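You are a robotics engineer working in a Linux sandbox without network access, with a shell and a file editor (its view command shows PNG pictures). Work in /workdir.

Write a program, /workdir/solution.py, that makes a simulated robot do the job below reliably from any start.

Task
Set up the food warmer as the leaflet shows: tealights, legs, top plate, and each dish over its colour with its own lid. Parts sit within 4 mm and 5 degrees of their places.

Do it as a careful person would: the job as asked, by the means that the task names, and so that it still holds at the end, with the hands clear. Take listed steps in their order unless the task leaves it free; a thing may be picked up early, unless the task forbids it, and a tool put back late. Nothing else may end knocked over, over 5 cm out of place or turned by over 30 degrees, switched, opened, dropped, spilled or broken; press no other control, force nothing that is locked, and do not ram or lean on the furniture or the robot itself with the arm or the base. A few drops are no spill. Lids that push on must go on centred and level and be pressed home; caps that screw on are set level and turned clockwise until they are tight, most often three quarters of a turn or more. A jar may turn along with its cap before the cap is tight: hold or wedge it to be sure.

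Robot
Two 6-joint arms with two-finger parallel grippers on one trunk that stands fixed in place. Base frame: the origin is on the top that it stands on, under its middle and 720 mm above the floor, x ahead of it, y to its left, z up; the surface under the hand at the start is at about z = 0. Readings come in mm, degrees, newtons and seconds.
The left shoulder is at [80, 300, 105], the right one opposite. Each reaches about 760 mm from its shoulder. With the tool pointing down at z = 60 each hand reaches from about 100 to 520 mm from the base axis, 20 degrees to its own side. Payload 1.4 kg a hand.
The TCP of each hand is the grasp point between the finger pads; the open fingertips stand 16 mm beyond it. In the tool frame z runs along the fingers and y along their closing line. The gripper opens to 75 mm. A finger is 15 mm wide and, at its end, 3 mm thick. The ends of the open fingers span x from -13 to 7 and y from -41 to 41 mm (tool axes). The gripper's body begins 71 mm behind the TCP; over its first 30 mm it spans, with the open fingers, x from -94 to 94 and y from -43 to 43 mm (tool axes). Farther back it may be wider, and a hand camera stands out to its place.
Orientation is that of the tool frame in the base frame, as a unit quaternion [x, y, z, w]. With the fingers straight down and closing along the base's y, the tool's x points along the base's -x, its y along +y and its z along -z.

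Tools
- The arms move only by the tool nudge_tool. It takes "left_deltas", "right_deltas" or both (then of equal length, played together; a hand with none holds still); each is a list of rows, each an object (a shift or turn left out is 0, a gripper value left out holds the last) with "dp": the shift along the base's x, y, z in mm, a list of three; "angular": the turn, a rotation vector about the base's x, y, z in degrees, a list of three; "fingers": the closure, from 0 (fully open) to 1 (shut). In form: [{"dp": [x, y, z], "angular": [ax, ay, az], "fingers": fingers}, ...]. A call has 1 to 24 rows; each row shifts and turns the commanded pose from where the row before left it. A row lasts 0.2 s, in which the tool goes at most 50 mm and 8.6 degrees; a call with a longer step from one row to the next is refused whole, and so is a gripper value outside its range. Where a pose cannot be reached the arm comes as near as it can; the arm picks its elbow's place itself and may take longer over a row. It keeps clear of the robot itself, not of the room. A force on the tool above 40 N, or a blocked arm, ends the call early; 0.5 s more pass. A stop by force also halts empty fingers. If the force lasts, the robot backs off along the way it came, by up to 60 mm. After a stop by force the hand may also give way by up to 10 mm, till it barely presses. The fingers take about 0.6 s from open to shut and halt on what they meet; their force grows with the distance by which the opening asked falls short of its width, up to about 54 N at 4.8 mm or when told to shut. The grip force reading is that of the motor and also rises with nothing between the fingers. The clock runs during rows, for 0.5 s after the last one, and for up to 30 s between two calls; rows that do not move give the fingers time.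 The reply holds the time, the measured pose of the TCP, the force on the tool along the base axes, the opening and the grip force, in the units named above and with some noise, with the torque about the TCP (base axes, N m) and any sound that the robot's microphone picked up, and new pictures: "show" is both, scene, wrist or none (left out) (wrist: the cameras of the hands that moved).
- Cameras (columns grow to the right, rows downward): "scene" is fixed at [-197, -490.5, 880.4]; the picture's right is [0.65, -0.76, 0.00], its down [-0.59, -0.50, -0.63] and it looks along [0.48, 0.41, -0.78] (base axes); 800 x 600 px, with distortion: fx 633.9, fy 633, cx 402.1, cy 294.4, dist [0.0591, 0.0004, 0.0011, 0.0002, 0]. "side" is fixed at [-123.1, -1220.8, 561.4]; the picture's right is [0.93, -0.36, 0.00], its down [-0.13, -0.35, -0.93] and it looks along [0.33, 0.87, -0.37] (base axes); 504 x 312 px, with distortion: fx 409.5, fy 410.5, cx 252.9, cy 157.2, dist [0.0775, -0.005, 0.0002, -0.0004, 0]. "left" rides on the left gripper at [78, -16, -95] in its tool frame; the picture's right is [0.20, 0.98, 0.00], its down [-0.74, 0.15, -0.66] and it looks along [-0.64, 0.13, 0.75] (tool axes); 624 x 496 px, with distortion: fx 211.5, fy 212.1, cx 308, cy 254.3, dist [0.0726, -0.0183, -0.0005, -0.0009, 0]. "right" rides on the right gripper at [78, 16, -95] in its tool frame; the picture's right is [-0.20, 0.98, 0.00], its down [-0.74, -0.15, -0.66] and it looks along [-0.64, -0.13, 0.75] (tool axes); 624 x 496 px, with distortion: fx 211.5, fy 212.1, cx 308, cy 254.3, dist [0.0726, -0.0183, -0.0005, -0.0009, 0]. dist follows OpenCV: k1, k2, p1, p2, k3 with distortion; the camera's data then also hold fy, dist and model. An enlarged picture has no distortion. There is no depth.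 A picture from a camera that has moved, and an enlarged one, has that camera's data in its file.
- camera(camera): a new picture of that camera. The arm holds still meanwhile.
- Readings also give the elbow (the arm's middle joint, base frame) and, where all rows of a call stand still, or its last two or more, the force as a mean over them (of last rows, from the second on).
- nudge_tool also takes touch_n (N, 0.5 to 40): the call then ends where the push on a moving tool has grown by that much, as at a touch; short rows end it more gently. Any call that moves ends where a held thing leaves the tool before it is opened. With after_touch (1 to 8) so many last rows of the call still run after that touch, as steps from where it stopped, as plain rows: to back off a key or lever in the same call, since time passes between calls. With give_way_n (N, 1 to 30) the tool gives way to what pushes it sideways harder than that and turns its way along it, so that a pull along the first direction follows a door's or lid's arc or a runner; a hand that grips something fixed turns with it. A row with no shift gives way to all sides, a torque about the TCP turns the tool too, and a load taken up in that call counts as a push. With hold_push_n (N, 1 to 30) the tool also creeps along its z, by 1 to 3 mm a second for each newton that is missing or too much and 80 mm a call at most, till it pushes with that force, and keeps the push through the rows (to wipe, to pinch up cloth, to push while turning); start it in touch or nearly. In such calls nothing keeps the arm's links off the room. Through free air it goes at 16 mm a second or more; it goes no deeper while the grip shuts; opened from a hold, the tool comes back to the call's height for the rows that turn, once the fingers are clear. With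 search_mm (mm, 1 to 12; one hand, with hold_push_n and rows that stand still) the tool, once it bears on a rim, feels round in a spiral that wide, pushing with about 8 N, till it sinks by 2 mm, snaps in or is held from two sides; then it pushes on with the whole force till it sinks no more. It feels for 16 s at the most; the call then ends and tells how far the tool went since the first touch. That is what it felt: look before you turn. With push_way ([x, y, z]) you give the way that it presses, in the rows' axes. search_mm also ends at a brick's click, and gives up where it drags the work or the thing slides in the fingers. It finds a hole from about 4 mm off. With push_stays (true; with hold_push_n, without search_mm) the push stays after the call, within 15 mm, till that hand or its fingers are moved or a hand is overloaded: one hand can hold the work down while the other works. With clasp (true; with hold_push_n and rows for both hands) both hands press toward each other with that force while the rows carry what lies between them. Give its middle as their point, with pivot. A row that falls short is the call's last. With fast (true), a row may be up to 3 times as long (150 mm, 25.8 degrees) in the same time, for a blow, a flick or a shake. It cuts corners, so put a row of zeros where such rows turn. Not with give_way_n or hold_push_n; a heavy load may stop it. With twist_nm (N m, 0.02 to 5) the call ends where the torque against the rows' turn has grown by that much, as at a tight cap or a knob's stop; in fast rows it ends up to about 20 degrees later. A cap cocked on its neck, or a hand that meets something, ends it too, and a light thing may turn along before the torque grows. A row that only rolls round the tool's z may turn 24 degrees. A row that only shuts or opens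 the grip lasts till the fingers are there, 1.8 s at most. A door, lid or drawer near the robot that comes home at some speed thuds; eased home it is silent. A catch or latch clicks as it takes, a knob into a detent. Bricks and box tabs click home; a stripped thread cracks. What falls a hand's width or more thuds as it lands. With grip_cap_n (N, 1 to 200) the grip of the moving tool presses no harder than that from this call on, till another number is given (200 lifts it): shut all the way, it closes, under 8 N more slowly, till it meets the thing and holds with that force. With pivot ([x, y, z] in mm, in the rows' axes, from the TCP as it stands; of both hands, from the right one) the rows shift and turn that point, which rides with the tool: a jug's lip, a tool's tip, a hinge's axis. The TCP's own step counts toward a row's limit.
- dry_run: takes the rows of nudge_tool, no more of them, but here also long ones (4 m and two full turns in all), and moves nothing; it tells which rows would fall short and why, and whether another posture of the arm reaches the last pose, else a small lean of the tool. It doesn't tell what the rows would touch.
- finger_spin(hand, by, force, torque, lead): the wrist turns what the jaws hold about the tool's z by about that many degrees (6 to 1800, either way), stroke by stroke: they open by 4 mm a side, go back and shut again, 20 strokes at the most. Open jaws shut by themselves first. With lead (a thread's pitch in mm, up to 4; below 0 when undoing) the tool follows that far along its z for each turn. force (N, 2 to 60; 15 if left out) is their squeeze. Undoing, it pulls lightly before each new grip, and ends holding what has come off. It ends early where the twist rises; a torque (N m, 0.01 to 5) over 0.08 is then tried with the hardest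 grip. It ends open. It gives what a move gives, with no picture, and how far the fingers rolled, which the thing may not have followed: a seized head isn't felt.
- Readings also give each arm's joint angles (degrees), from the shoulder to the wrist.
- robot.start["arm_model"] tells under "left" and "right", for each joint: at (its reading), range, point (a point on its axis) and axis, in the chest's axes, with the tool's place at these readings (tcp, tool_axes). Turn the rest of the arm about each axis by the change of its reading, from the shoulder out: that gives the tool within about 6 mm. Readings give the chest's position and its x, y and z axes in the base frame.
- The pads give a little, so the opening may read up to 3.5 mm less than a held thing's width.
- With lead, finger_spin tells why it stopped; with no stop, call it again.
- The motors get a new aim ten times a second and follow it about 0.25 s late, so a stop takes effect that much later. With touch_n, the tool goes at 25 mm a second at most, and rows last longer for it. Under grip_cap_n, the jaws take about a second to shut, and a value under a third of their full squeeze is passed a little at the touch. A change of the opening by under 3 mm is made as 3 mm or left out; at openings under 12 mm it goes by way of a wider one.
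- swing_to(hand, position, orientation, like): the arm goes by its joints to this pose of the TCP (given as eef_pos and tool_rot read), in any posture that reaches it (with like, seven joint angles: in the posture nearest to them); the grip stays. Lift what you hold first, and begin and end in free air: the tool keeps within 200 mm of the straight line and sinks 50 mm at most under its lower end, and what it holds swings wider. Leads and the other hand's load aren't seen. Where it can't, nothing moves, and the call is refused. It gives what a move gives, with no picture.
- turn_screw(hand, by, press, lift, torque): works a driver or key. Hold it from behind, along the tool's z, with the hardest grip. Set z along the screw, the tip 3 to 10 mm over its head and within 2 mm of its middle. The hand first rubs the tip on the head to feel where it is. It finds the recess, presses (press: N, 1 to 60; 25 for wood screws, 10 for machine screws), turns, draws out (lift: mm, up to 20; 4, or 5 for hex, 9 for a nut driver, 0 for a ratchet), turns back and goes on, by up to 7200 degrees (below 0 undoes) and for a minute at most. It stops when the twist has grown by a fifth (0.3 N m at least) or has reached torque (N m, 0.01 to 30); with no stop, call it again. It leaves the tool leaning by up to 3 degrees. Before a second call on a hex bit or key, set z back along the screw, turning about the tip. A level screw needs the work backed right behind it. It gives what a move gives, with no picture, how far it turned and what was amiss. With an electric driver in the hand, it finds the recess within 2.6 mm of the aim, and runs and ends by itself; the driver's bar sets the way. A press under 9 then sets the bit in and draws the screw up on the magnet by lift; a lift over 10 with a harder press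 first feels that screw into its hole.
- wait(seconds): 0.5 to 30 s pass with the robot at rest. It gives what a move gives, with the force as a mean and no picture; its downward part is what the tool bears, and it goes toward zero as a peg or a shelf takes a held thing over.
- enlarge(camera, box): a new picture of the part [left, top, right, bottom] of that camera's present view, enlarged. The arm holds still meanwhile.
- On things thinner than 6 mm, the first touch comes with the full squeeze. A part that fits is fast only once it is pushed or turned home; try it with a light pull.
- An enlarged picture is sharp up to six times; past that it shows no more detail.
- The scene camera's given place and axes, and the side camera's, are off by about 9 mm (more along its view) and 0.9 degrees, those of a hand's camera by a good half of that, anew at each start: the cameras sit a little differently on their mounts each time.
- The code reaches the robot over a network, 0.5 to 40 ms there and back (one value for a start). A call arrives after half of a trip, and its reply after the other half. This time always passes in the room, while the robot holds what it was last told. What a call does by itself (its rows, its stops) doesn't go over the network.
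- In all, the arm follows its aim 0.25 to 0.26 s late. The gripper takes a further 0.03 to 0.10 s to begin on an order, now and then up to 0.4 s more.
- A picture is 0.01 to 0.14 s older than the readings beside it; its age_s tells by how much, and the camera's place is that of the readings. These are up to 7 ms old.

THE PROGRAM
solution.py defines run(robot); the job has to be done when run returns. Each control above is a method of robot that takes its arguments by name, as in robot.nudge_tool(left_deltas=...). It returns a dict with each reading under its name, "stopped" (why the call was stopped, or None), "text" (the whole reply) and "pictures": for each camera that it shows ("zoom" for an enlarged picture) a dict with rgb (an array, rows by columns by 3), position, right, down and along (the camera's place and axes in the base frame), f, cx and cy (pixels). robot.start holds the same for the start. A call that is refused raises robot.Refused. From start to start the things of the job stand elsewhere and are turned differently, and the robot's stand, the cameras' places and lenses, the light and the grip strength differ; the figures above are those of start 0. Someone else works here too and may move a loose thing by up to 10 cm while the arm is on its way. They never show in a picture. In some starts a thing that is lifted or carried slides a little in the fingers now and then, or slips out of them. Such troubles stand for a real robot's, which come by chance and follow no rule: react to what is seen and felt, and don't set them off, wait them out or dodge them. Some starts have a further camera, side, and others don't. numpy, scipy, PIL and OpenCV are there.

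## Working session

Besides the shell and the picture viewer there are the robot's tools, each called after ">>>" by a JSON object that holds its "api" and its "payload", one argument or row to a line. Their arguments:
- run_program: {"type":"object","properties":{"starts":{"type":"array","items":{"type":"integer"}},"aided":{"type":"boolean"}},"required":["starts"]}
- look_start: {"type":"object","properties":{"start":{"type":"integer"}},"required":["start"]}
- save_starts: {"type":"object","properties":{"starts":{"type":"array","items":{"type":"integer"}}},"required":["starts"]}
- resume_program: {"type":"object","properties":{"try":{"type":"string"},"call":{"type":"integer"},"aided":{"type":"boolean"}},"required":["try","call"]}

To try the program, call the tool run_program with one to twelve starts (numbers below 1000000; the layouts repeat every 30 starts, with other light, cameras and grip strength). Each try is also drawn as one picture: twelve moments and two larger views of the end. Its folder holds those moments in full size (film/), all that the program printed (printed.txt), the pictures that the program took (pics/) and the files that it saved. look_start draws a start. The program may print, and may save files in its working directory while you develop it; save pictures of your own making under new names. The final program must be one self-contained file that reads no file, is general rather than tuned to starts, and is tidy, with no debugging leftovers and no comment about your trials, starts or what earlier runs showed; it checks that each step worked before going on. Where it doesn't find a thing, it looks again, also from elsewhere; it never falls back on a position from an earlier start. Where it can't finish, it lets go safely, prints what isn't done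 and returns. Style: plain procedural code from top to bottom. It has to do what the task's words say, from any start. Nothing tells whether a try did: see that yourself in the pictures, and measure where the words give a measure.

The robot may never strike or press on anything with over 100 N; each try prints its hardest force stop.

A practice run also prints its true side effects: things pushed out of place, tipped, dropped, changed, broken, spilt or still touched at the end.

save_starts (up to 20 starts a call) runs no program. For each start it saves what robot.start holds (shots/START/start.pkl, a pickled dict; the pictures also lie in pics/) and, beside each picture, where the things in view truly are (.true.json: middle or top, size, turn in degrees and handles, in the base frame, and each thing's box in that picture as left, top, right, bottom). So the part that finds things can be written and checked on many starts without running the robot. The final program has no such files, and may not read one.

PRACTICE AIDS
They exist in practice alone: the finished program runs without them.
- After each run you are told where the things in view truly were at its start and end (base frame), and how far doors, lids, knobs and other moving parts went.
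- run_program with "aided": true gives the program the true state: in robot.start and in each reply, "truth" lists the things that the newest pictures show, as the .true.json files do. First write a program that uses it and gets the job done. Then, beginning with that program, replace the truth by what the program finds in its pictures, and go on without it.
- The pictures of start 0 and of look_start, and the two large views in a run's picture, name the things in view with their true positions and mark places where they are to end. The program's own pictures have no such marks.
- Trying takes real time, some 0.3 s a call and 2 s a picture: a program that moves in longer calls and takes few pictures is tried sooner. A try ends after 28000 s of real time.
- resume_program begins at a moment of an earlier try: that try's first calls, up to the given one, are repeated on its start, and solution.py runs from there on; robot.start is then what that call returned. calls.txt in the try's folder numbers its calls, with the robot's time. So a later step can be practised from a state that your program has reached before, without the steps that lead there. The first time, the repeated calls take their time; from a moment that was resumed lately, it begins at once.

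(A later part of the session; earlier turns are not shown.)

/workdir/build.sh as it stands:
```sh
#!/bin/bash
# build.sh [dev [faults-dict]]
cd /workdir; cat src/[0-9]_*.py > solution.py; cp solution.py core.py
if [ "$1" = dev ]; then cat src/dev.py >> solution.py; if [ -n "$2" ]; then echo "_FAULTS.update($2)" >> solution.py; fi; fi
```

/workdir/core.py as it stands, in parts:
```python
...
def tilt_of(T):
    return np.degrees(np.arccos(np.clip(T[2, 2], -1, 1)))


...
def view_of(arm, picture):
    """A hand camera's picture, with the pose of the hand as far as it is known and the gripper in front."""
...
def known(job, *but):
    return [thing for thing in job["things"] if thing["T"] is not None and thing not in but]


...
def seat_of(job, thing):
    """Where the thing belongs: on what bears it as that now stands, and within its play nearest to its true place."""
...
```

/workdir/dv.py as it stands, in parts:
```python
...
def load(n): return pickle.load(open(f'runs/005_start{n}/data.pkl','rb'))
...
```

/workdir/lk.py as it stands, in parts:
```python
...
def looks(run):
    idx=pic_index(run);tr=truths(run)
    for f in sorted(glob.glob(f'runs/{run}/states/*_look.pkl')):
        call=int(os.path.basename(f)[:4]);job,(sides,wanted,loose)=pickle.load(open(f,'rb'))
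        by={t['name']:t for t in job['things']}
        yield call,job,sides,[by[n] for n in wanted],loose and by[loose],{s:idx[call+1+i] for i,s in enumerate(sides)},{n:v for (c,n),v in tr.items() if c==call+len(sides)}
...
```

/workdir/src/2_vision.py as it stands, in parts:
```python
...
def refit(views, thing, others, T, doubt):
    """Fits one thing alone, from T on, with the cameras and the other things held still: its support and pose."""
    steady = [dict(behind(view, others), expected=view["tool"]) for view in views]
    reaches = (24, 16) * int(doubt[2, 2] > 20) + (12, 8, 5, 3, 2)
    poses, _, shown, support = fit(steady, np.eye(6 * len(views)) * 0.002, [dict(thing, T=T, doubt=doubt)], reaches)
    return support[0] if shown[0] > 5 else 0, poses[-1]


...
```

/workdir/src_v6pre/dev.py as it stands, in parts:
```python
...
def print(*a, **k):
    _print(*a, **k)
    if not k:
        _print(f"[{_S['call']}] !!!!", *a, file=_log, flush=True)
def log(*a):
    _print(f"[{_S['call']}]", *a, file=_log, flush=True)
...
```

```bash
cd /workdir && ./build.sh && cat > t38.py <<'EOF'
"""Free fits of released tealights on the base against the true tilt."""
import sys;from lk import *
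R=[]
for pat in sys.argv[1:]:
  for d in sorted(glob.glob(f'runs/{pat}')):
    run=os.path.basename(d)
    if not os.path.exists(d+'/log.txt'): continue
    for call,job,sides,wanted,loose,files,tr in looks(run):
        t=loose
        if not t or t['kind']!='tealight' or t['name'] not in tr or not 19<tr[t['name']][2]<24: continue
        msg,pics=do(job,sides,wanted,loose,files);arm=job['arms'][sides[0]];view=view_of(arm,pics[sides[0]])
        seat=seat_of(job,t)
        s,T=refit([view],t,known(job,t),seat,np.diag(np.square([3,3,2.5,9,9,.01])))
        cam=(view['tool']@view['mount'])[:3,3];u=(seat[:3,3]-cam)*(1,1,0);u/=norm(u);v=np.cross((0,0,1),u)
        R.append((tr[t['name']][4],tilt_of(T),np.degrees(T[:3,2]@u),np.degrees(T[:3,2]@v),T[2,3]-seat[2,3],(T-seat)[:3,3]@u,(T-seat)[:3,3]@v,s,run,call+1))
pickle.dump(R,open('tmp/t38_'+sys.argv[1][:3]+'.pk','wb'))
EOF
(python3 t38.py '027*' '026*' & python3 t38.py '025*' '024*' '022*'; wait); python3 - <<'EOF'
import pickle,numpy as np
np.set_printoptions(precision=1,suppress=True,linewidth=200)
R=pickle.load(open('/workdir/tmp/t38_027.pk','rb'))+pickle.load(open('/workdir/tmp/t38_025.pk','rb'))
A=np.array([r[:8] for r in R]);z=A[:,0]==0
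print('level',z.sum(),'mean',A[z].mean(0),'sd',A[z].std(0),'tilt pct',np.percentile(A[z,1],[50,90,97,100]))
print('tilted',(~z).sum(),np.sort(A[~z,1]))
for r in sorted(R,key=lambda r:r[1]):
    if (r[0]==0 and r[1]>2.6) or (r[0]>0 and r[1]<4.2): print(np.array(r[:8]),r[8:])
EOF
```

```text
level 155 mean [ 0.   0.5  0.3 -0.2  0.5 -0.4  0.   1. ] sd [0.  0.2 0.3 0.2 0.4 0.5 0.5 0. ] tilt pct [0.5 0.7 0.8 1.2]
tilted 105 [ 3.7  3.7  3.9  3.9  3.9  4.1  4.4  4.5  4.6  4.6  4.7  4.8  4.8  4.8  4.9  5.1  5.2  5.2  5.2  5.3  5.3  5.3  5.4  5.5  5.5  5.5  5.5  5.6  5.6  5.6  5.7  5.8  5.9  6.   6.   6.   6.   6.   6.1
  6.1  6.3  6.3  6.6  6.8  7.   7.3  7.3  7.5  7.5  7.6  7.6  7.6  7.7  7.8  7.8  7.9  8.   8.2  8.2  8.3  8.3  8.3  8.3  8.3  8.4  8.4  8.4  8.4  8.4  8.5  8.6  8.6  8.6  8.6  8.6  8.7  8.7  8.7
  8.7  8.7  8.7  8.8  8.8  8.8  8.9  8.9  9.   9.   9.1  9.2  9.2  9.2  9.2  9.3  9.3  9.4  9.4  9.5  9.5  9.5  9.7  9.9 10.  10.  10.1]
[ 5.   3.7  3.5 -1.3  1.2 -0.5  0.5  1. ] ('027_start63', 345)
[ 4.   3.7  2.2  3.   2.  -1.4 -0.2  1. ] ('024_start46', 222)
[ 5.   3.9 -3.4  1.9  2.5 -0.   0.3  1. ] ('022_start30', 204)
[ 5.   3.9  3.3 -2.   1.2 -0.7  0.6  1. ] ('027_start37', 453)
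[ 4.   3.9  2.8 -2.8  1.4 -0.2  1.   1. ] ('024_start46', 107)
[ 5.   4.1  3.1 -2.8  1.7 -1.1  1.1  1. ] ('022_start36', 204)
```

```bash
cd /workdir && ls && wc -l src/*.py && cat build.sh && cat src/6_job.py
```

```text
ba.pkl
build.sh
collect_body.py
core.py
crops.py
dv.py
ed.py
fake.py
fin.py
geo.py
jl.py
kin.py
lg.sh
lk.py
lv.py
mounts.pkl
par.sh
pics
plan_mc.py
plan_test.py
plot.py
rawcrops.py
runs
shots
sid.py
solution.py
src
src_v1
src_v2
src_v3
src_v4
src_v5
src_v6pre
start0
sup.py
sv.py
sv2.py
t1.py
t10.py
t11.py
t12.py
t13.py
t14.py
t15.py
t16.py
t17.py
t18.py
t19.py
t2.py
t20.py
t21.py
t22.py
t23.py
t24.py
t25.py
t26.py
t27.py
t27b.py
t28.py
t29.py
t3.py
t30.py
t31.py
t32.py
t33.py
t34.py
t35.py
t36.py
t37.py
t38.py
t4.py
t5.py
t6.py
t7.py
t8.py
t9.py
tmp
vis.py
   250 src/1_models.py
   413 src/2_vision.py
   139 src/3_arms.py
   286 src/4_motion.py
   199 src/5_look.py
   516 src/6_job.py
   164 src/dev.py
    29 src/dev_tea.py
  1996 total
#!/bin/bash
# build.sh [dev [faults-dict]]
cd /workdir; cat src/[0-9]_*.py > solution.py; cp solution.py core.py
if [ "$1" = dev ]; then cat src/dev.py >> solution.py; if [ -n "$2" ]; then echo "_FAULTS.update($2)" >> solution.py; fi; fi
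# ---------------------------------------------------------------------------------------------------- choosing grips

# How each part is held: the openings that may read on it, the opening that passes over it, how far beside its middle,
# how far the fingers may be canted toward that side, how high above its foot their tips end, the point of the tool
# that meets it, and the squeeze. Last, how far above its seat it first meets what guides it.
GRIP_KEYS = ("spans", "open", "beside", "cants", "tips", "pad", "force", "guided")
GRIPS = {kind: dict(zip(GRIP_KEYS, row)) for kind, *row in (
    ("tealight", (33, 42), 52, (0,), (0,), 8, (0, 0, 10), 14, 5),
    ("leg", (3, 18), 32, (0,), (0,), 34, (0, 0, 0), 30, 12),
    ("plate", (4, 13), 36, HANDLES, range(-18, 19, 6), 20, (0, 0, 0), 200, 15),
    ("dish", (6, 18), 28, (39.6, -39.6), (-7,), 24, (-5, 0, 3), 30, 34),
    ("lid", (16, 25), 40, (0,), (0,), 24, (0, 0, 3), 22, 8))}
# Where a part that has fallen over can be held: the point between the pads, and the closing line's angle from y.
# A leg that lies flat offers only its pins.
HOLDS = {"tealight": [((0, 0, 8), 0)],
         "leg": [((25, 0, 55), 0), ((-25, 0, 55), 0), ((36, 0, 85), 90), ((-36, 0, 85), 90)]}
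HOVER = 6
# A tealight's ring is a close fit. It goes in with one edge dipped and is then slid along until that edge abuts.
DIP = pose((3.5, 0, 5.4), turn((0, -11, 0)))
LIFT_OFF = 20
# The heights at which an arm's own column narrows, and its radius below and above them.
COLUMN = (135, 150), (62, 42)


def grips_on(kind):
    """Leans, and for each the tool's pose in the part's frame."""
    grip = GRIPS[kind]
    for lean, cant, beside in product(range(0, 33, 4), grip["cants"], grip["beside"]):
        rotation = turn((cant * np.sign(beside), 0, 0)) @ turn((0, -lean, 0)) @ DOWN
        lowest = min((rotation @ (x, 0, FINGERTIP))[2] for x in FINGER[-1][1:3])
        place = (0, beside) - rotation[:2] @ grip["pad"]
        yield np.hypot(lean, cant - np.mean(grip["cants"])), pose((*place, grip["tips"] - lowest), rotation)


def spins_of(kind):
    return spun(np.arange(0, 360, 6 if kind in ROUND else 180))


def entry_of(kind):
    return DIP if kind == "tealight" else np.eye(4)


def stance(T):
    return levelled(T) if tilt_of(T) < 4 else T


def approach_height(kind):
    """How far above its grip the hand is clear of the part, and of a lid or dish that someone has put beside it."""
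    return max(block[-1] for block in BLOCKS[kind] + BLOCKS["lid"]) - GRIPS[kind]["tips"] + 10


def merit(job, arm, thing, tools, rise, margin=0):
    """How well each tool pose suits the arm, there and that much higher: reach, room and an easy wrist."""
    spare = np.minimum(spare_at(arm, tools), spare_at(arm, raised(tools, rise)))
    heading = np.degrees(np.arctan2(-tools[:, 1, 0], -tools[:, 0, 0]))
    roll = np.abs((heading - azimuth(arm, tools) + 180) % 360 - 180)
    able = (spare > -margin / 2) & (roll < 105 + margin) & (tools[:, 1, 3] * arm["outward"] > 105 - abs(arm["foot"][1]))
    room = np.zeros(len(tools))
    if able.any():
        fingers, rest = hand_points(arm, GRIPS[thing["kind"]]["open"])
        fingers, rest = apply(tools[able], fingers), apply(tools[able], rest)
        room[able] = np.min([2 * room_around(job, known(job, thing), fingers, floors=False),
                             room_around(job, known(job, thing), rest),
                             (norm(rest[..., :2] - arm["foot"], axis=-1) - np.interp(rest[..., 2], *COLUMN)).min(axis=-1)
                             ], axis=0)
    ease = np.minimum(room, 8) + np.minimum(room, 25) / 8 + np.minimum(spare, 8) - (roll / 35) ** 2
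    return np.where(able & (room > 3 - margin), ease - 6 * np.maximum(2.5 - spare, 0), -np.inf)


def merit_of_taking(job, arm, thing, tools, rise):
    """The merit of tool poses for taking the thing up as it lies now. Grips like those that failed count less."""
    fingers = apply(tools, hand_points(arm, GRIPS[thing["kind"]]["open"])[0])
    afloat = np.minimum(room_around(job, known(job, thing, job["board"]), fingers),
                        fingers[..., 2].min(axis=-1) - foot_of(thing, thing["T"])) > 1
    failures = sum(norm((tools - failed) / (1, 1, 1, 70), axis=(1, 2)) < 0.65 for failed in thing["failed_grips"])
    return np.where(afloat, merit(job, arm, thing, tools, rise) - 10 * failures, -np.inf)


def best_grip(job, side, thing, start, seat):
    """The merit and the pose on the thing of the hand's best grip for taking it from start to seat."""
    arm, kind = job["arms"][side], thing["kind"]
    climb = max(LIFT_OFF, (seat[2, 3] - start[2, 3] + 32) * (kind == "plate"))
    lean_cost = 0.4 if seat[2, 3] < BOARD_TOP + 5 else 0.6
    best = (-np.inf, None)
    for lean, grip in grips_on(kind):
        options = spins_of(kind) @ grip
        tools = stance(start) @ options
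        taking = (merit_of_taking if start is thing["T"] else merit)(job, arm, thing, tools, climb)
        setting = merit(job, arm, thing, seat @ spins_of(kind) @ entry_of(kind) @ grip, GRIPS[kind]["guided"] + 14)
        total = taking + (setting if kind == "plate" else setting.max()) - lean_cost * lean
        if total.max() > best[0]:
            best = (total.max(), options[total.argmax()])
    return best


def odd_grips(job, arm, thing):
    """The grips that the hand can take on a fallen thing, at any angle round a closing line, with their merits."""
    kind = thing["kind"]
    rolls = pose(rotation=turn(np.outer(np.arange(0, 360, 6), (0, 1, 0))))
    tools = np.array([thing["T"] @ spin @ upright(*place, angle) @ rolls
                      for place, angle in HOLDS[kind] for spin in spins_of(kind)]).reshape(-1, 4, 4)
    tools = tools[(tools[:, 2, 2] < -0.4) & (np.abs(tools[:, 2, 1]) < (0.15 if kind in ROUND else 0.7))]
    hand = np.vstack(hand_points(arm, GRIPS[kind]["open"]))
    tips = apply(tools, hand)[..., 2].min(axis=-1)
    pads = np.maximum((foot_of(thing, thing["T"]) + 1.5 - tips) / -tools[:, 2, 2], GRIPS[kind]["pad"][2])
    tools = tools @ pose(np.outer(pads, DOWNWARD))
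    grips = inv(thing["T"]) @ tools
    apart = np.maximum(*gaps_to_blocks([dict(thing, T=np.eye(4))], apply(grips, hand))).min(axis=(0, 2))
    worths = merit_of_taking(job, arm, thing, tools, LIFT_OFF)
    return [(worths[i], grips[i]) for i in np.flatnonzero((worths > -np.inf) & (pads < FINGERTIP - 1) & (apart > 0.5))]


def best_odd_move(job, thing, goals):
    """The best way to bring a fallen thing into one of these poses: merit, hand, grip and pose."""
    best = (-np.inf, None, None, None)
    for side, arm in job["arms"].items():
        for taking, grip in odd_grips(job, arm, thing) if len(goals) else []:
            setting = merit(job, arm, thing, np.array(goals) @ grip, LIFT_OFF)
            if taking + setting.max() - 10 > best[0]:
                best = (taking + setting.max() - 10, side, grip, goals[setting.argmax()])
    return best


def way_to_stand_up(job, thing):
    """A move that stands a fallen thing upright on the board, or else lays it so that the next move can."""
    goals = [T for spot in free_spots(job, thing)[:3] for T in spot @ spun(np.arange(0, 360, 15))]
    move = best_odd_move(job, thing, goals)
    if move[0] > 5:
        return move
    fallen, halfway = thing["T"], []
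    lying = pose(rotation=turn((90, 0, 0) if abs(fallen[2, 1]) > abs(fallen[2, 0]) else (0, 90, 0)))
    lying = raised(lying @ pose(-thing["shape"]["middle"]), -foot_of(thing, lying @ pose(-thing["shape"]["middle"])))
    for T in goals[:48:2]:
        thing["T"] = T @ lying
        halfway += [thing["T"]] * int(best_odd_move(job, thing, goals)[0] > 10)
    thing["T"] = fallen
    return max(move, best_odd_move(job, thing, halfway + [T @ spun(180) for T in halfway]), key=lambda way: way[0])


def free_spots(job, thing, near=None):
    """Places on the bare board where the thing can stand, the best first: near that point, or else near both hands."""
    if thing["kind"] == "plate":
        return [keep_heading(thing, thing["home"])]
    board = job["board"]["T"]
    points = apply(board, np.mgrid[-160:161:10, -460:461:10, 0:1].reshape(3, -1).T)
    homes = [dict(other, T=other["home"]) for other in known(job) if other["kind"] in ("leg", "plate")]
    room = gaps_to_blocks(known(job, thing, job["board"]) + homes, points)[0].min(axis=0)
    room = np.minimum(room, 15 - distance_to_rectangle(*apply(inv(board), points).T[:2], *BOARD_HALF))
    room -= np.abs(thing["shape"]["points"][:, :2]).max()
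    centres = [arm["foot"] for arm in job["arms"].values()] if near is None else [near]
    reach = np.max([norm(points[:, :2] - centre, axis=1) for centre in centres], axis=0)
    spots = []
    for i in np.argsort(reach - 2 * np.minimum(room, 45)):
        if room[i] > 8 and len(spots) < 5 and all(norm(points[i] - spot[:3, 3]) > 25 for spot in spots):
            spots.append(upright(*points[i], 90))
    return spots


def plan(job, thing):
    """The thing's next move, if there is one: the thing, the grips, and a spot if no hand can bring it all the way."""
    seat = seat_of(job, thing)
    direct = {side: best_grip(job, side, thing, thing["T"], seat) for side in SIDES}
    if thing["kind"] == "plate":
        grips = {side: grip for side, (worth, grip) in direct.items() if worth > -np.inf}
        return (thing, grips, None) if len(grips) == 2 else None
    side = max(SIDES, key=lambda name: direct[name][0])
    options = [(direct[side][0], side, direct[side][1], None)]
    for spot in free_spots(job, thing) if direct[side][0] < 29 else []:
        onward = max(best_grip(job, side, thing, spot, seat)[0] for side in SIDES)
        for side in SIDES if onward > -np.inf else []:
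            worth, grip = best_grip(job, side, thing, thing["T"], spot)
            options.append((min(worth, onward) - 3, side, grip, spot))
    if thing["kind"] in HOLDS and tilt_of(thing["T"]) > 15:
        options.append(way_to_stand_up(job, thing))
    worth, side, grip, spot = max(options, key=lambda option: option[0])
    return (thing, {side: grip}, spot) if worth > -np.inf else None


def clearing_move(job, thing):
    """A move that takes away a loose part which keeps the hands from the thing, if it can be to where that first stood."""
    loose = [other for other in known(job, thing) if other["kind"] in ROUND and not other["placed"]]
    for other in sorted(loose, key=lambda other: -norm(other["T"][:2, 3] - other["home"][:2, 3])):
        for spot in free_spots(job, other, other["home"][:2, 3]):
            cleared_job = dict(job, things=known(job, other) + [dict(other, T=spot)])
            worth, grip, side = max(((*best_grip(job, side, other, other["T"], spot), side) for side in SIDES),
                                    key=lambda option: option[0])
            if worth > -np.inf and norm(spot[:2, 3] - other["T"][:2, 3]) > 20 and plan(cleared_job, thing):
                return other, {side: grip}, spot
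    raise RuntimeError(f"no hand can get at the {thing['name']}")


# ---------------------------------------------------------------------------------------------------- the job

def seat_of(job, thing):
    """Where the thing belongs: on what bears it as that now stands, and within its play nearest to its true place."""
    if thing["kind"] == "plate":
        a, b = (apply(leg["T"], (0, 0, LEG_HEIGHT)) for leg in thing["rests_on"])
        seat = keep_heading(thing, upright(*(a + b) / 2, np.degrees(np.arctan2(b[0] - a[0], a[1] - b[1]))))
    else:
        support = levelled(thing["rests_on"][0]["T"])
        seat = (keep_heading(job["base"], support) if thing["kind"] == "dish" else support) @ pose(thing["offset"])
    pull = (apply(job["base"]["T"], (0, thing["along"], 0)) - seat[:3, 3]) * (1, 1, 0)
    return pose(pull * 0.8 / max(norm(pull), 1.6)) @ seat


def seat_error(thing, seat):
    """How far the thing is from the seat: sideways, in height, and in angle."""
    miss = gap(keep_heading(thing, seat), thing["T"])
    return norm(miss[:2]), -miss[2], tilt_of(thing["T"]) if thing["kind"] in ROUND else norm(miss[3:])


def is_seated(thing, seat):
    """A dish that hangs level at the right height can only be in its hole."""
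    beside, height, angle = seat_error(thing, seat)
    return thing["seen"] and beside < (8 if thing["kind"] == "dish" else 3.2) and abs(height) < 2.5 and angle < 4


def hands_for(job, thing, T):
    """The poses of the hands that hold the thing, for it to be at T."""
    return {side: T @ inv(job["arms"][side]["in_hand"]) for side in holders(job, thing)}


def rise(job, sides, height):
    glide(job, {side: raised(tool_of(job["arms"][side]), height) for side in sides}, 6)


def take_hold(job, thing, sides):
    """Shuts the fingers on the thing, and opens them again if they don't meet it."""
    grip, arms = GRIPS[thing["kind"]], [job["arms"][side] for side in sides]
    set_fingers(job, sides, 0, grip["force"])
    if not all(grip["spans"][0] < arm["opening"] < grip["spans"][1] for arm in arms):
        set_fingers(job, sides, grip["open"])
        rise(job, sides, LIFT_OFF)
        raise RuntimeError(f"the fingers missed the {thing['name']}")
    for arm in arms:
        if thing["kind"] in ROUND:
            thing["T"] = thing["T"] @ spun(yaw_of(inv(thing["T"]) @ tool_of(arm)) + 180)
        arm.update(held=thing, in_hand=inv(tool_of(arm)) @ thing["T"], span=arm["opening"])


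def pick(job, thing, grips):
    """Takes the thing with those grips and lifts it off."""
    kind = thing["kind"]
    park(job, [side for side in SIDES if side not in grips or len(grips) > 1])
    set_fingers(job, grips, GRIPS[kind]["open"])

    def hands(height):
        return {side: stance(thing["T"]) @ pose(-height * (DOWNWARD if grip[2, 2] < -0.78 else grip[:3, 2])) @ grip
                for side, grip in grips.items()}

    expected = thing["T"]
    thing["failed_grips"] += hands(0).values()
    for side, goal in hands(approach_height(kind)).items():
        travel(job, {side: goal})
    if tilt_of(thing["T"]) < 0.3:
        look(job, grips, [thing])
    else:
        look(job, grips, loose=thing)
    change = gap(thing["T"], expected)
    if norm(change[:3]) > 8 or norm(change[3:]) > 8:
        raise RuntimeError(f"the {thing['name']} has been moved")
    worths = [merit(job, job["arms"][side], thing, goal[None], 0, margin=3)[0] for side, goal in hands(0).items()]
    if (min(worths) == -np.inf or not all(other["seen"] for other in known(job))) and heeded(thing):
        raise RuntimeError(f"something has been moved near the {thing['name']}")
    if is_seated(thing, seat_of(job, thing)):
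        return
    settle(job, hands(approach_height(kind) - 6), 1.5)
    settle(job, hands(0), 0.9)
    take_hold(job, thing, grips)
    thing["failed_grips"] = []
    rise(job, grips, LIFT_OFF)
    if not sits_firmly(job, thing, [], 6):
        lay_down(job, thing)
        raise RuntimeError(f"the {thing['name']} slid in the fingers and has been put back")


def heeded(thing):
    """Counts an alarm about the thing. If these keep recurring, the pictures mislead and the work goes on."""
    thing["alarms"] += 1
    return thing["alarms"] <= 3


def sits_firmly(job, thing, supports, slide=np.inf):
    """Looks at the held thing, and tells whether it still shows and has slid no more than that toward the tips."""
    arms = [job["arms"][side] for side in holders(job, thing)]
    before = [arm["in_hand"] for arm in arms]
    look(job, holders(job, thing), supports)
    slid = max((arm["in_hand"] @ inv(T))[2, 3] for arm, T in zip(arms, before))
    if (slid > slide or not thing["seen"]) and heeded(thing):
        return False
    thing["seen"] = True
    return True


def let_go(job, thing):
    """Opens the fingers and takes the hands up clear of the thing."""
    sides = holders(job, thing)
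    for side in sides:
        job["arms"][side]["held"] = None
    set_fingers(job, sides, GRIPS[thing["kind"]]["open"])
    rise(job, sides, min(approach_height(thing["kind"]), 45))


def best_spin(job, thing, seat, rise, entry=np.eye(4)):
    """Of the turns in which the held thing fits its seat, the one that suits the hand best."""
    if thing["kind"] == "plate":
        return np.eye(4)
    arm, spins = job["arms"][holders(job, thing)[0]], spins_of(thing["kind"])
    worth = merit(job, arm, thing, seat @ spins @ entry @ inv(arm["in_hand"]), rise, margin=3)
    if worth.max() == -np.inf:
        raise RuntimeError(f"the {thing['name']} can't be set down as it is held")
    return spins[worth.argmax()]


def release_height(arm):
    """How far above its seat the held dish still is when the finger that is outside its rim meets the plate."""
    fingers = apply(inv(arm["in_hand"]), hand_points(arm, arm["opening"])[0])
    return np.clip(DISH_UNDER_RIM - fingers[:, 2].min(), 0, 12)


def slide_home(job, over_seat, seat, short):
    for lift in (0, 2):
        if push_along(job, over_seat(max(short, 0) + lift, -5), -seat()[:3, 0], 1.8, 0) < 2.5:
            break


def put_down(job, thing, spot=None):
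    """Brings the held thing to its seat, or to a spot on the board, lowers it in, and lets go.

    If it stops short, it is tried a little to either side. If it stops short even so, though it is well within its
    guides, it has slid down in the fingers.
    """
    kind, sides = thing["kind"], holders(job, thing)
    guided = GRIPS[kind]["guided"] if spot is None else 12
    in_sight = thing["rests_on"] if spot is None and kind != "plate" else []
    dips, hangs = (spot is None and kind == name for name in ("tealight", "dish"))
    entry = DIP if dips else np.eye(4)
    spin = best_spin(job, thing, seat_of(job, thing) if spot is None else spot, guided + HOVER, entry)

    def seat():
        return (seat_of(job, thing) if spot is None else spot) @ spin

    def over_seat(height, aside=0):
        return hands_for(job, thing, raised(seat() @ pose((aside, 0, 0)) @ entry, height))

    strict, lenient = 8 if hangs or spot is not None else 2.8, np.clip(guided - 3, 2.8, 9)
    travel(job, over_seat(guided + HOVER + 2), stay_clear=True)
    for aside, tolerance in [(aside, strict) for aside in (0, 2.2, -2.2, 4.5, -4.5)] + [(0, lenient)] * 2:
        for _ in range(5):
            if not sits_firmly(job, thing, in_sight):
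                raise RuntimeError(f"the {thing['name']} has shifted in the fingers")
            miss = gap(raised(seat() @ entry, guided + HOVER), thing["T"])
            if norm(miss * (1, 1, 0.3, 0.6, 0.6, 0.6)) < 2.5:
                break
            if norm(miss[:2]) > 12:
                travel(job, over_seat(guided + HOVER + 2), stay_clear=True)
            settle(job, over_seat(guided + HOVER), 1.2)
        settle(job, over_seat(guided + 2, aside))
        release = release_height(job["arms"][sides[0]]) if hangs else 0
        if not hangs or push_along(job, over_seat(release + 12, aside), DOWNWARD, 5, 8) < 3:
            short = push_along(job, over_seat(release, aside), DOWNWARD, 2, 0 if dips else guided)
            if short < tolerance:
                break
        glide(job, over_seat(guided + HOVER), 6)
        accept_lag(job, sides)
    else:
        raise RuntimeError(f"the {thing['name']} won't go in")
    if dips:
        slide_home(job, over_seat, seat, short)
    let_go(job, thing)
    thing["T"] = shifted(seat(), gap(thing["T"], seat()) * (1, 1, 0, 0, 0, 1) * (not dips))
    look(job, sides, in_sight, loose=thing)
    if abs(thing["T"][2, 3] - seat()[2, 3]) < 2.5 and tilt_of(thing["T"]) < 4:
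        thing["T"] = upright(*thing["T"][:2, 3], seat()[2, 3], yaw_of(thing["T"]))


def attempt(job, step, *arguments):
    """Takes a step, and says so if it goes wrong. Tells whether it went well."""
    try:
        step(job, *arguments)
    except (RuntimeError, ValueError, job["robot"].Refused) as trouble:
        print(f"Setback: {trouble}.")
        return False
    return True


def regain(job, plate):
    """Takes hold again of the handle that one hand has lost, and lifts the plate level about the other."""
    arms = job["arms"]
    keeper, free = sorted(SIDES, key=lambda side: arms[side]["held"] is None)
    grips = {side: inv(arm["in_hand"]) for side, arm in arms.items()}
    level = carried_pose(job, plate) @ grips[free]

    def over_handle(height):
        look(job, SIDES)
        goal = pose(apply(plate["T"], grips[free][:3, 3]) + (0, 0, height), level[:3, :3])
        if not plate["seen"] or merit(job, arms[free], plate, goal[None], 0)[0] == -np.inf:
            raise RuntimeError("the lost handle is out of sight or out of reach")
        return {free: goal}

    set_fingers(job, [free], GRIPS["plate"]["open"])
    accept_lag(job, SIDES)
    settle(job, over_handle(approach_height("plate")), 1.5)
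    settle(job, over_handle(0), 0.9)
    take_hold(job, plate, [free])
    hinge, low = tool_of(arms[keeper])[:3, 3], tool_of(arms[free])[:3, 3]
    spokes = np.linspace(low, (*low[:2], hinge[2]), 12) - hinge
    spokes *= norm(low - hinge) / norm(spokes, axis=1, keepdims=True)
    glide(job, {free: pose(hinge + spokes, level[:3, :3])}, 6)
    accept_lag(job, SIDES)
    for side, arm in arms.items():
        arm["in_hand"] = inv(grips[side])
    look(job, SIDES)


def lay_down(job, thing, spot=None):
    """Lowers the held thing, at the spot or where it is, until something bears it, and lets go."""
    if spot is not None:
        travel(job, hands_for(job, thing, raised(spot @ best_spin(job, thing, spot, LIFT_OFF), 20)), stay_clear=True)
    sides = holders(job, thing)
    push_along(job, hands_for(job, thing, raised(thing["T"], -foot_of(thing, thing["T"]))), DOWNWARD, 3, 0)
    let_go(job, thing)
    look(job, sides, loose=thing)


def set_aside(job, thing):
    """Frees the hands of the thing if they still hold it: the plate is saved if it can be, the rest is put back.

    Whatever should have borne it is then in doubt.
    """
    hands = 2 if thing["kind"] == "plate" else 1
    if 0 < len(holders(job, thing)) < hands and attempt(job, regain, thing):
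        attempt(job, put_down, thing)
    if holders(job, thing):
        for spot in free_spots(job, thing):
            if len(holders(job, thing)) == hands:
                attempt(job, put_down if thing["seen"] else lay_down, thing, spot)
        for step in (lay_down, let_go):
            if holders(job, thing):
                attempt(job, step, thing)
        for support in thing["rests_on"]:
            support["seen"] = support["placed"] = False


def move_on(job, thing):
    """Finds what is lost, and brings the thing to its seat or nearer to the hand that can."""
    if not all(other["seen"] for other in known(job)):
        search(job)
        for other in known(job, thing):
            other["seen"] = True
        if not thing["seen"]:
            raise RuntimeError(f"the {thing['name']} is nowhere to be seen")
        return
    covered = any(other["placed"] and (thing in other["rests_on"] or thing["kind"] == "tealight")
                  for other in known(job) if other["kind"] in ("plate", "dish", "lid"))
    if not covered and not is_seated(thing, seat_of(job, thing)):
        load, grips, spot = plan(job, thing) or clearing_move(job, thing)
        pick(job, load, grips)
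        if holders(job, load):
            put_down(job, load, spot)
    thing["placed"] = covered or is_seated(thing, seat_of(job, thing))


def assign_places(job):
    """Notes for each part what bears it and where, and returns the parts in the leaflet's order."""
    def every(kind):
        return [thing for thing in job["things"] if thing["kind"] == kind]

    base, plate = job["base"], every("plate")[0]
    order = []
    for kind, places in (("tealight", BAYS), ("leg", SLOTS)):
        from_the_right = sorted(places, key=lambda y: apply(base["T"], (0, y, 0))[1])
        for thing, y in zip(sorted(every(kind), key=lambda thing: thing["T"][1, 3]), from_the_right):
            thing.update(rests_on=[base], along=y, offset=(0, y, BASE_TOP))
            order.append(thing)
    plate.update(rests_on=every("leg"), along=0)
    dishes, lids = [], []
    for colour, y in zip(base["colour"], BAYS):
        dish, lid = (next(thing for thing in every(kind) if thing["colour"] == colour) for kind in ("dish", "lid"))
        dish.update(rests_on=[plate], along=y, offset=(0, y, PLATE_THICKNESS - DISH_UNDER_RIM))
        lid.update(rests_on=[dish], along=y, offset=(0, 0, DISH_HEIGHT - LID_SKIRT))
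        dishes.append(dish)
        lids.append(lid)
    return order + [plate] + dishes + lids


def build(job):
    """Always works on the first part that isn't in its place, until none is left or one has had too many tries."""
    order, tries = assign_places(job), []
    while thing := next((part for part in order if not part["placed"]), None):
        tries.append(thing["name"])
        if tries.count(thing["name"]) > 12:
            raise RuntimeError(f"giving up on the {thing['name']}")
        attempt(job, move_on, thing)
        for part in order:
            set_aside(job, part)
        if all(part["placed"] for part in order):
            attempt(job, search)


def new_job(robot):
    things = [new_thing(kind, kind) for kind in ("board", "base", "plate")]
    things += [new_thing(f"{colour} {kind}", kind, colour) for kind in ("dish", "lid") for colour in COLOURS]
    things += [new_thing(f"{kind} {n + 1}", kind) for kind, count in (("leg", 2), ("tealight", 3)) for n in range(count)]
    return {"robot": robot, "arms": {side: new_arm(robot.start, side) for side in SIDES},
            "things": things, "board": things[0], "base": things[1]}


def run(robot):
    job = new_job(robot)
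    if attempt(job, survey):
        attempt(job, build)
    for side in SIDES:
        attempt(job, park, [side])
    undone = [part["name"] for part in job["things"][2:] if not (part["placed"] and is_seated(part, seat_of(job, part)))]
    print("Not in place: " + ", ".join(undone) if undone else "The food warmer is set up.")
```

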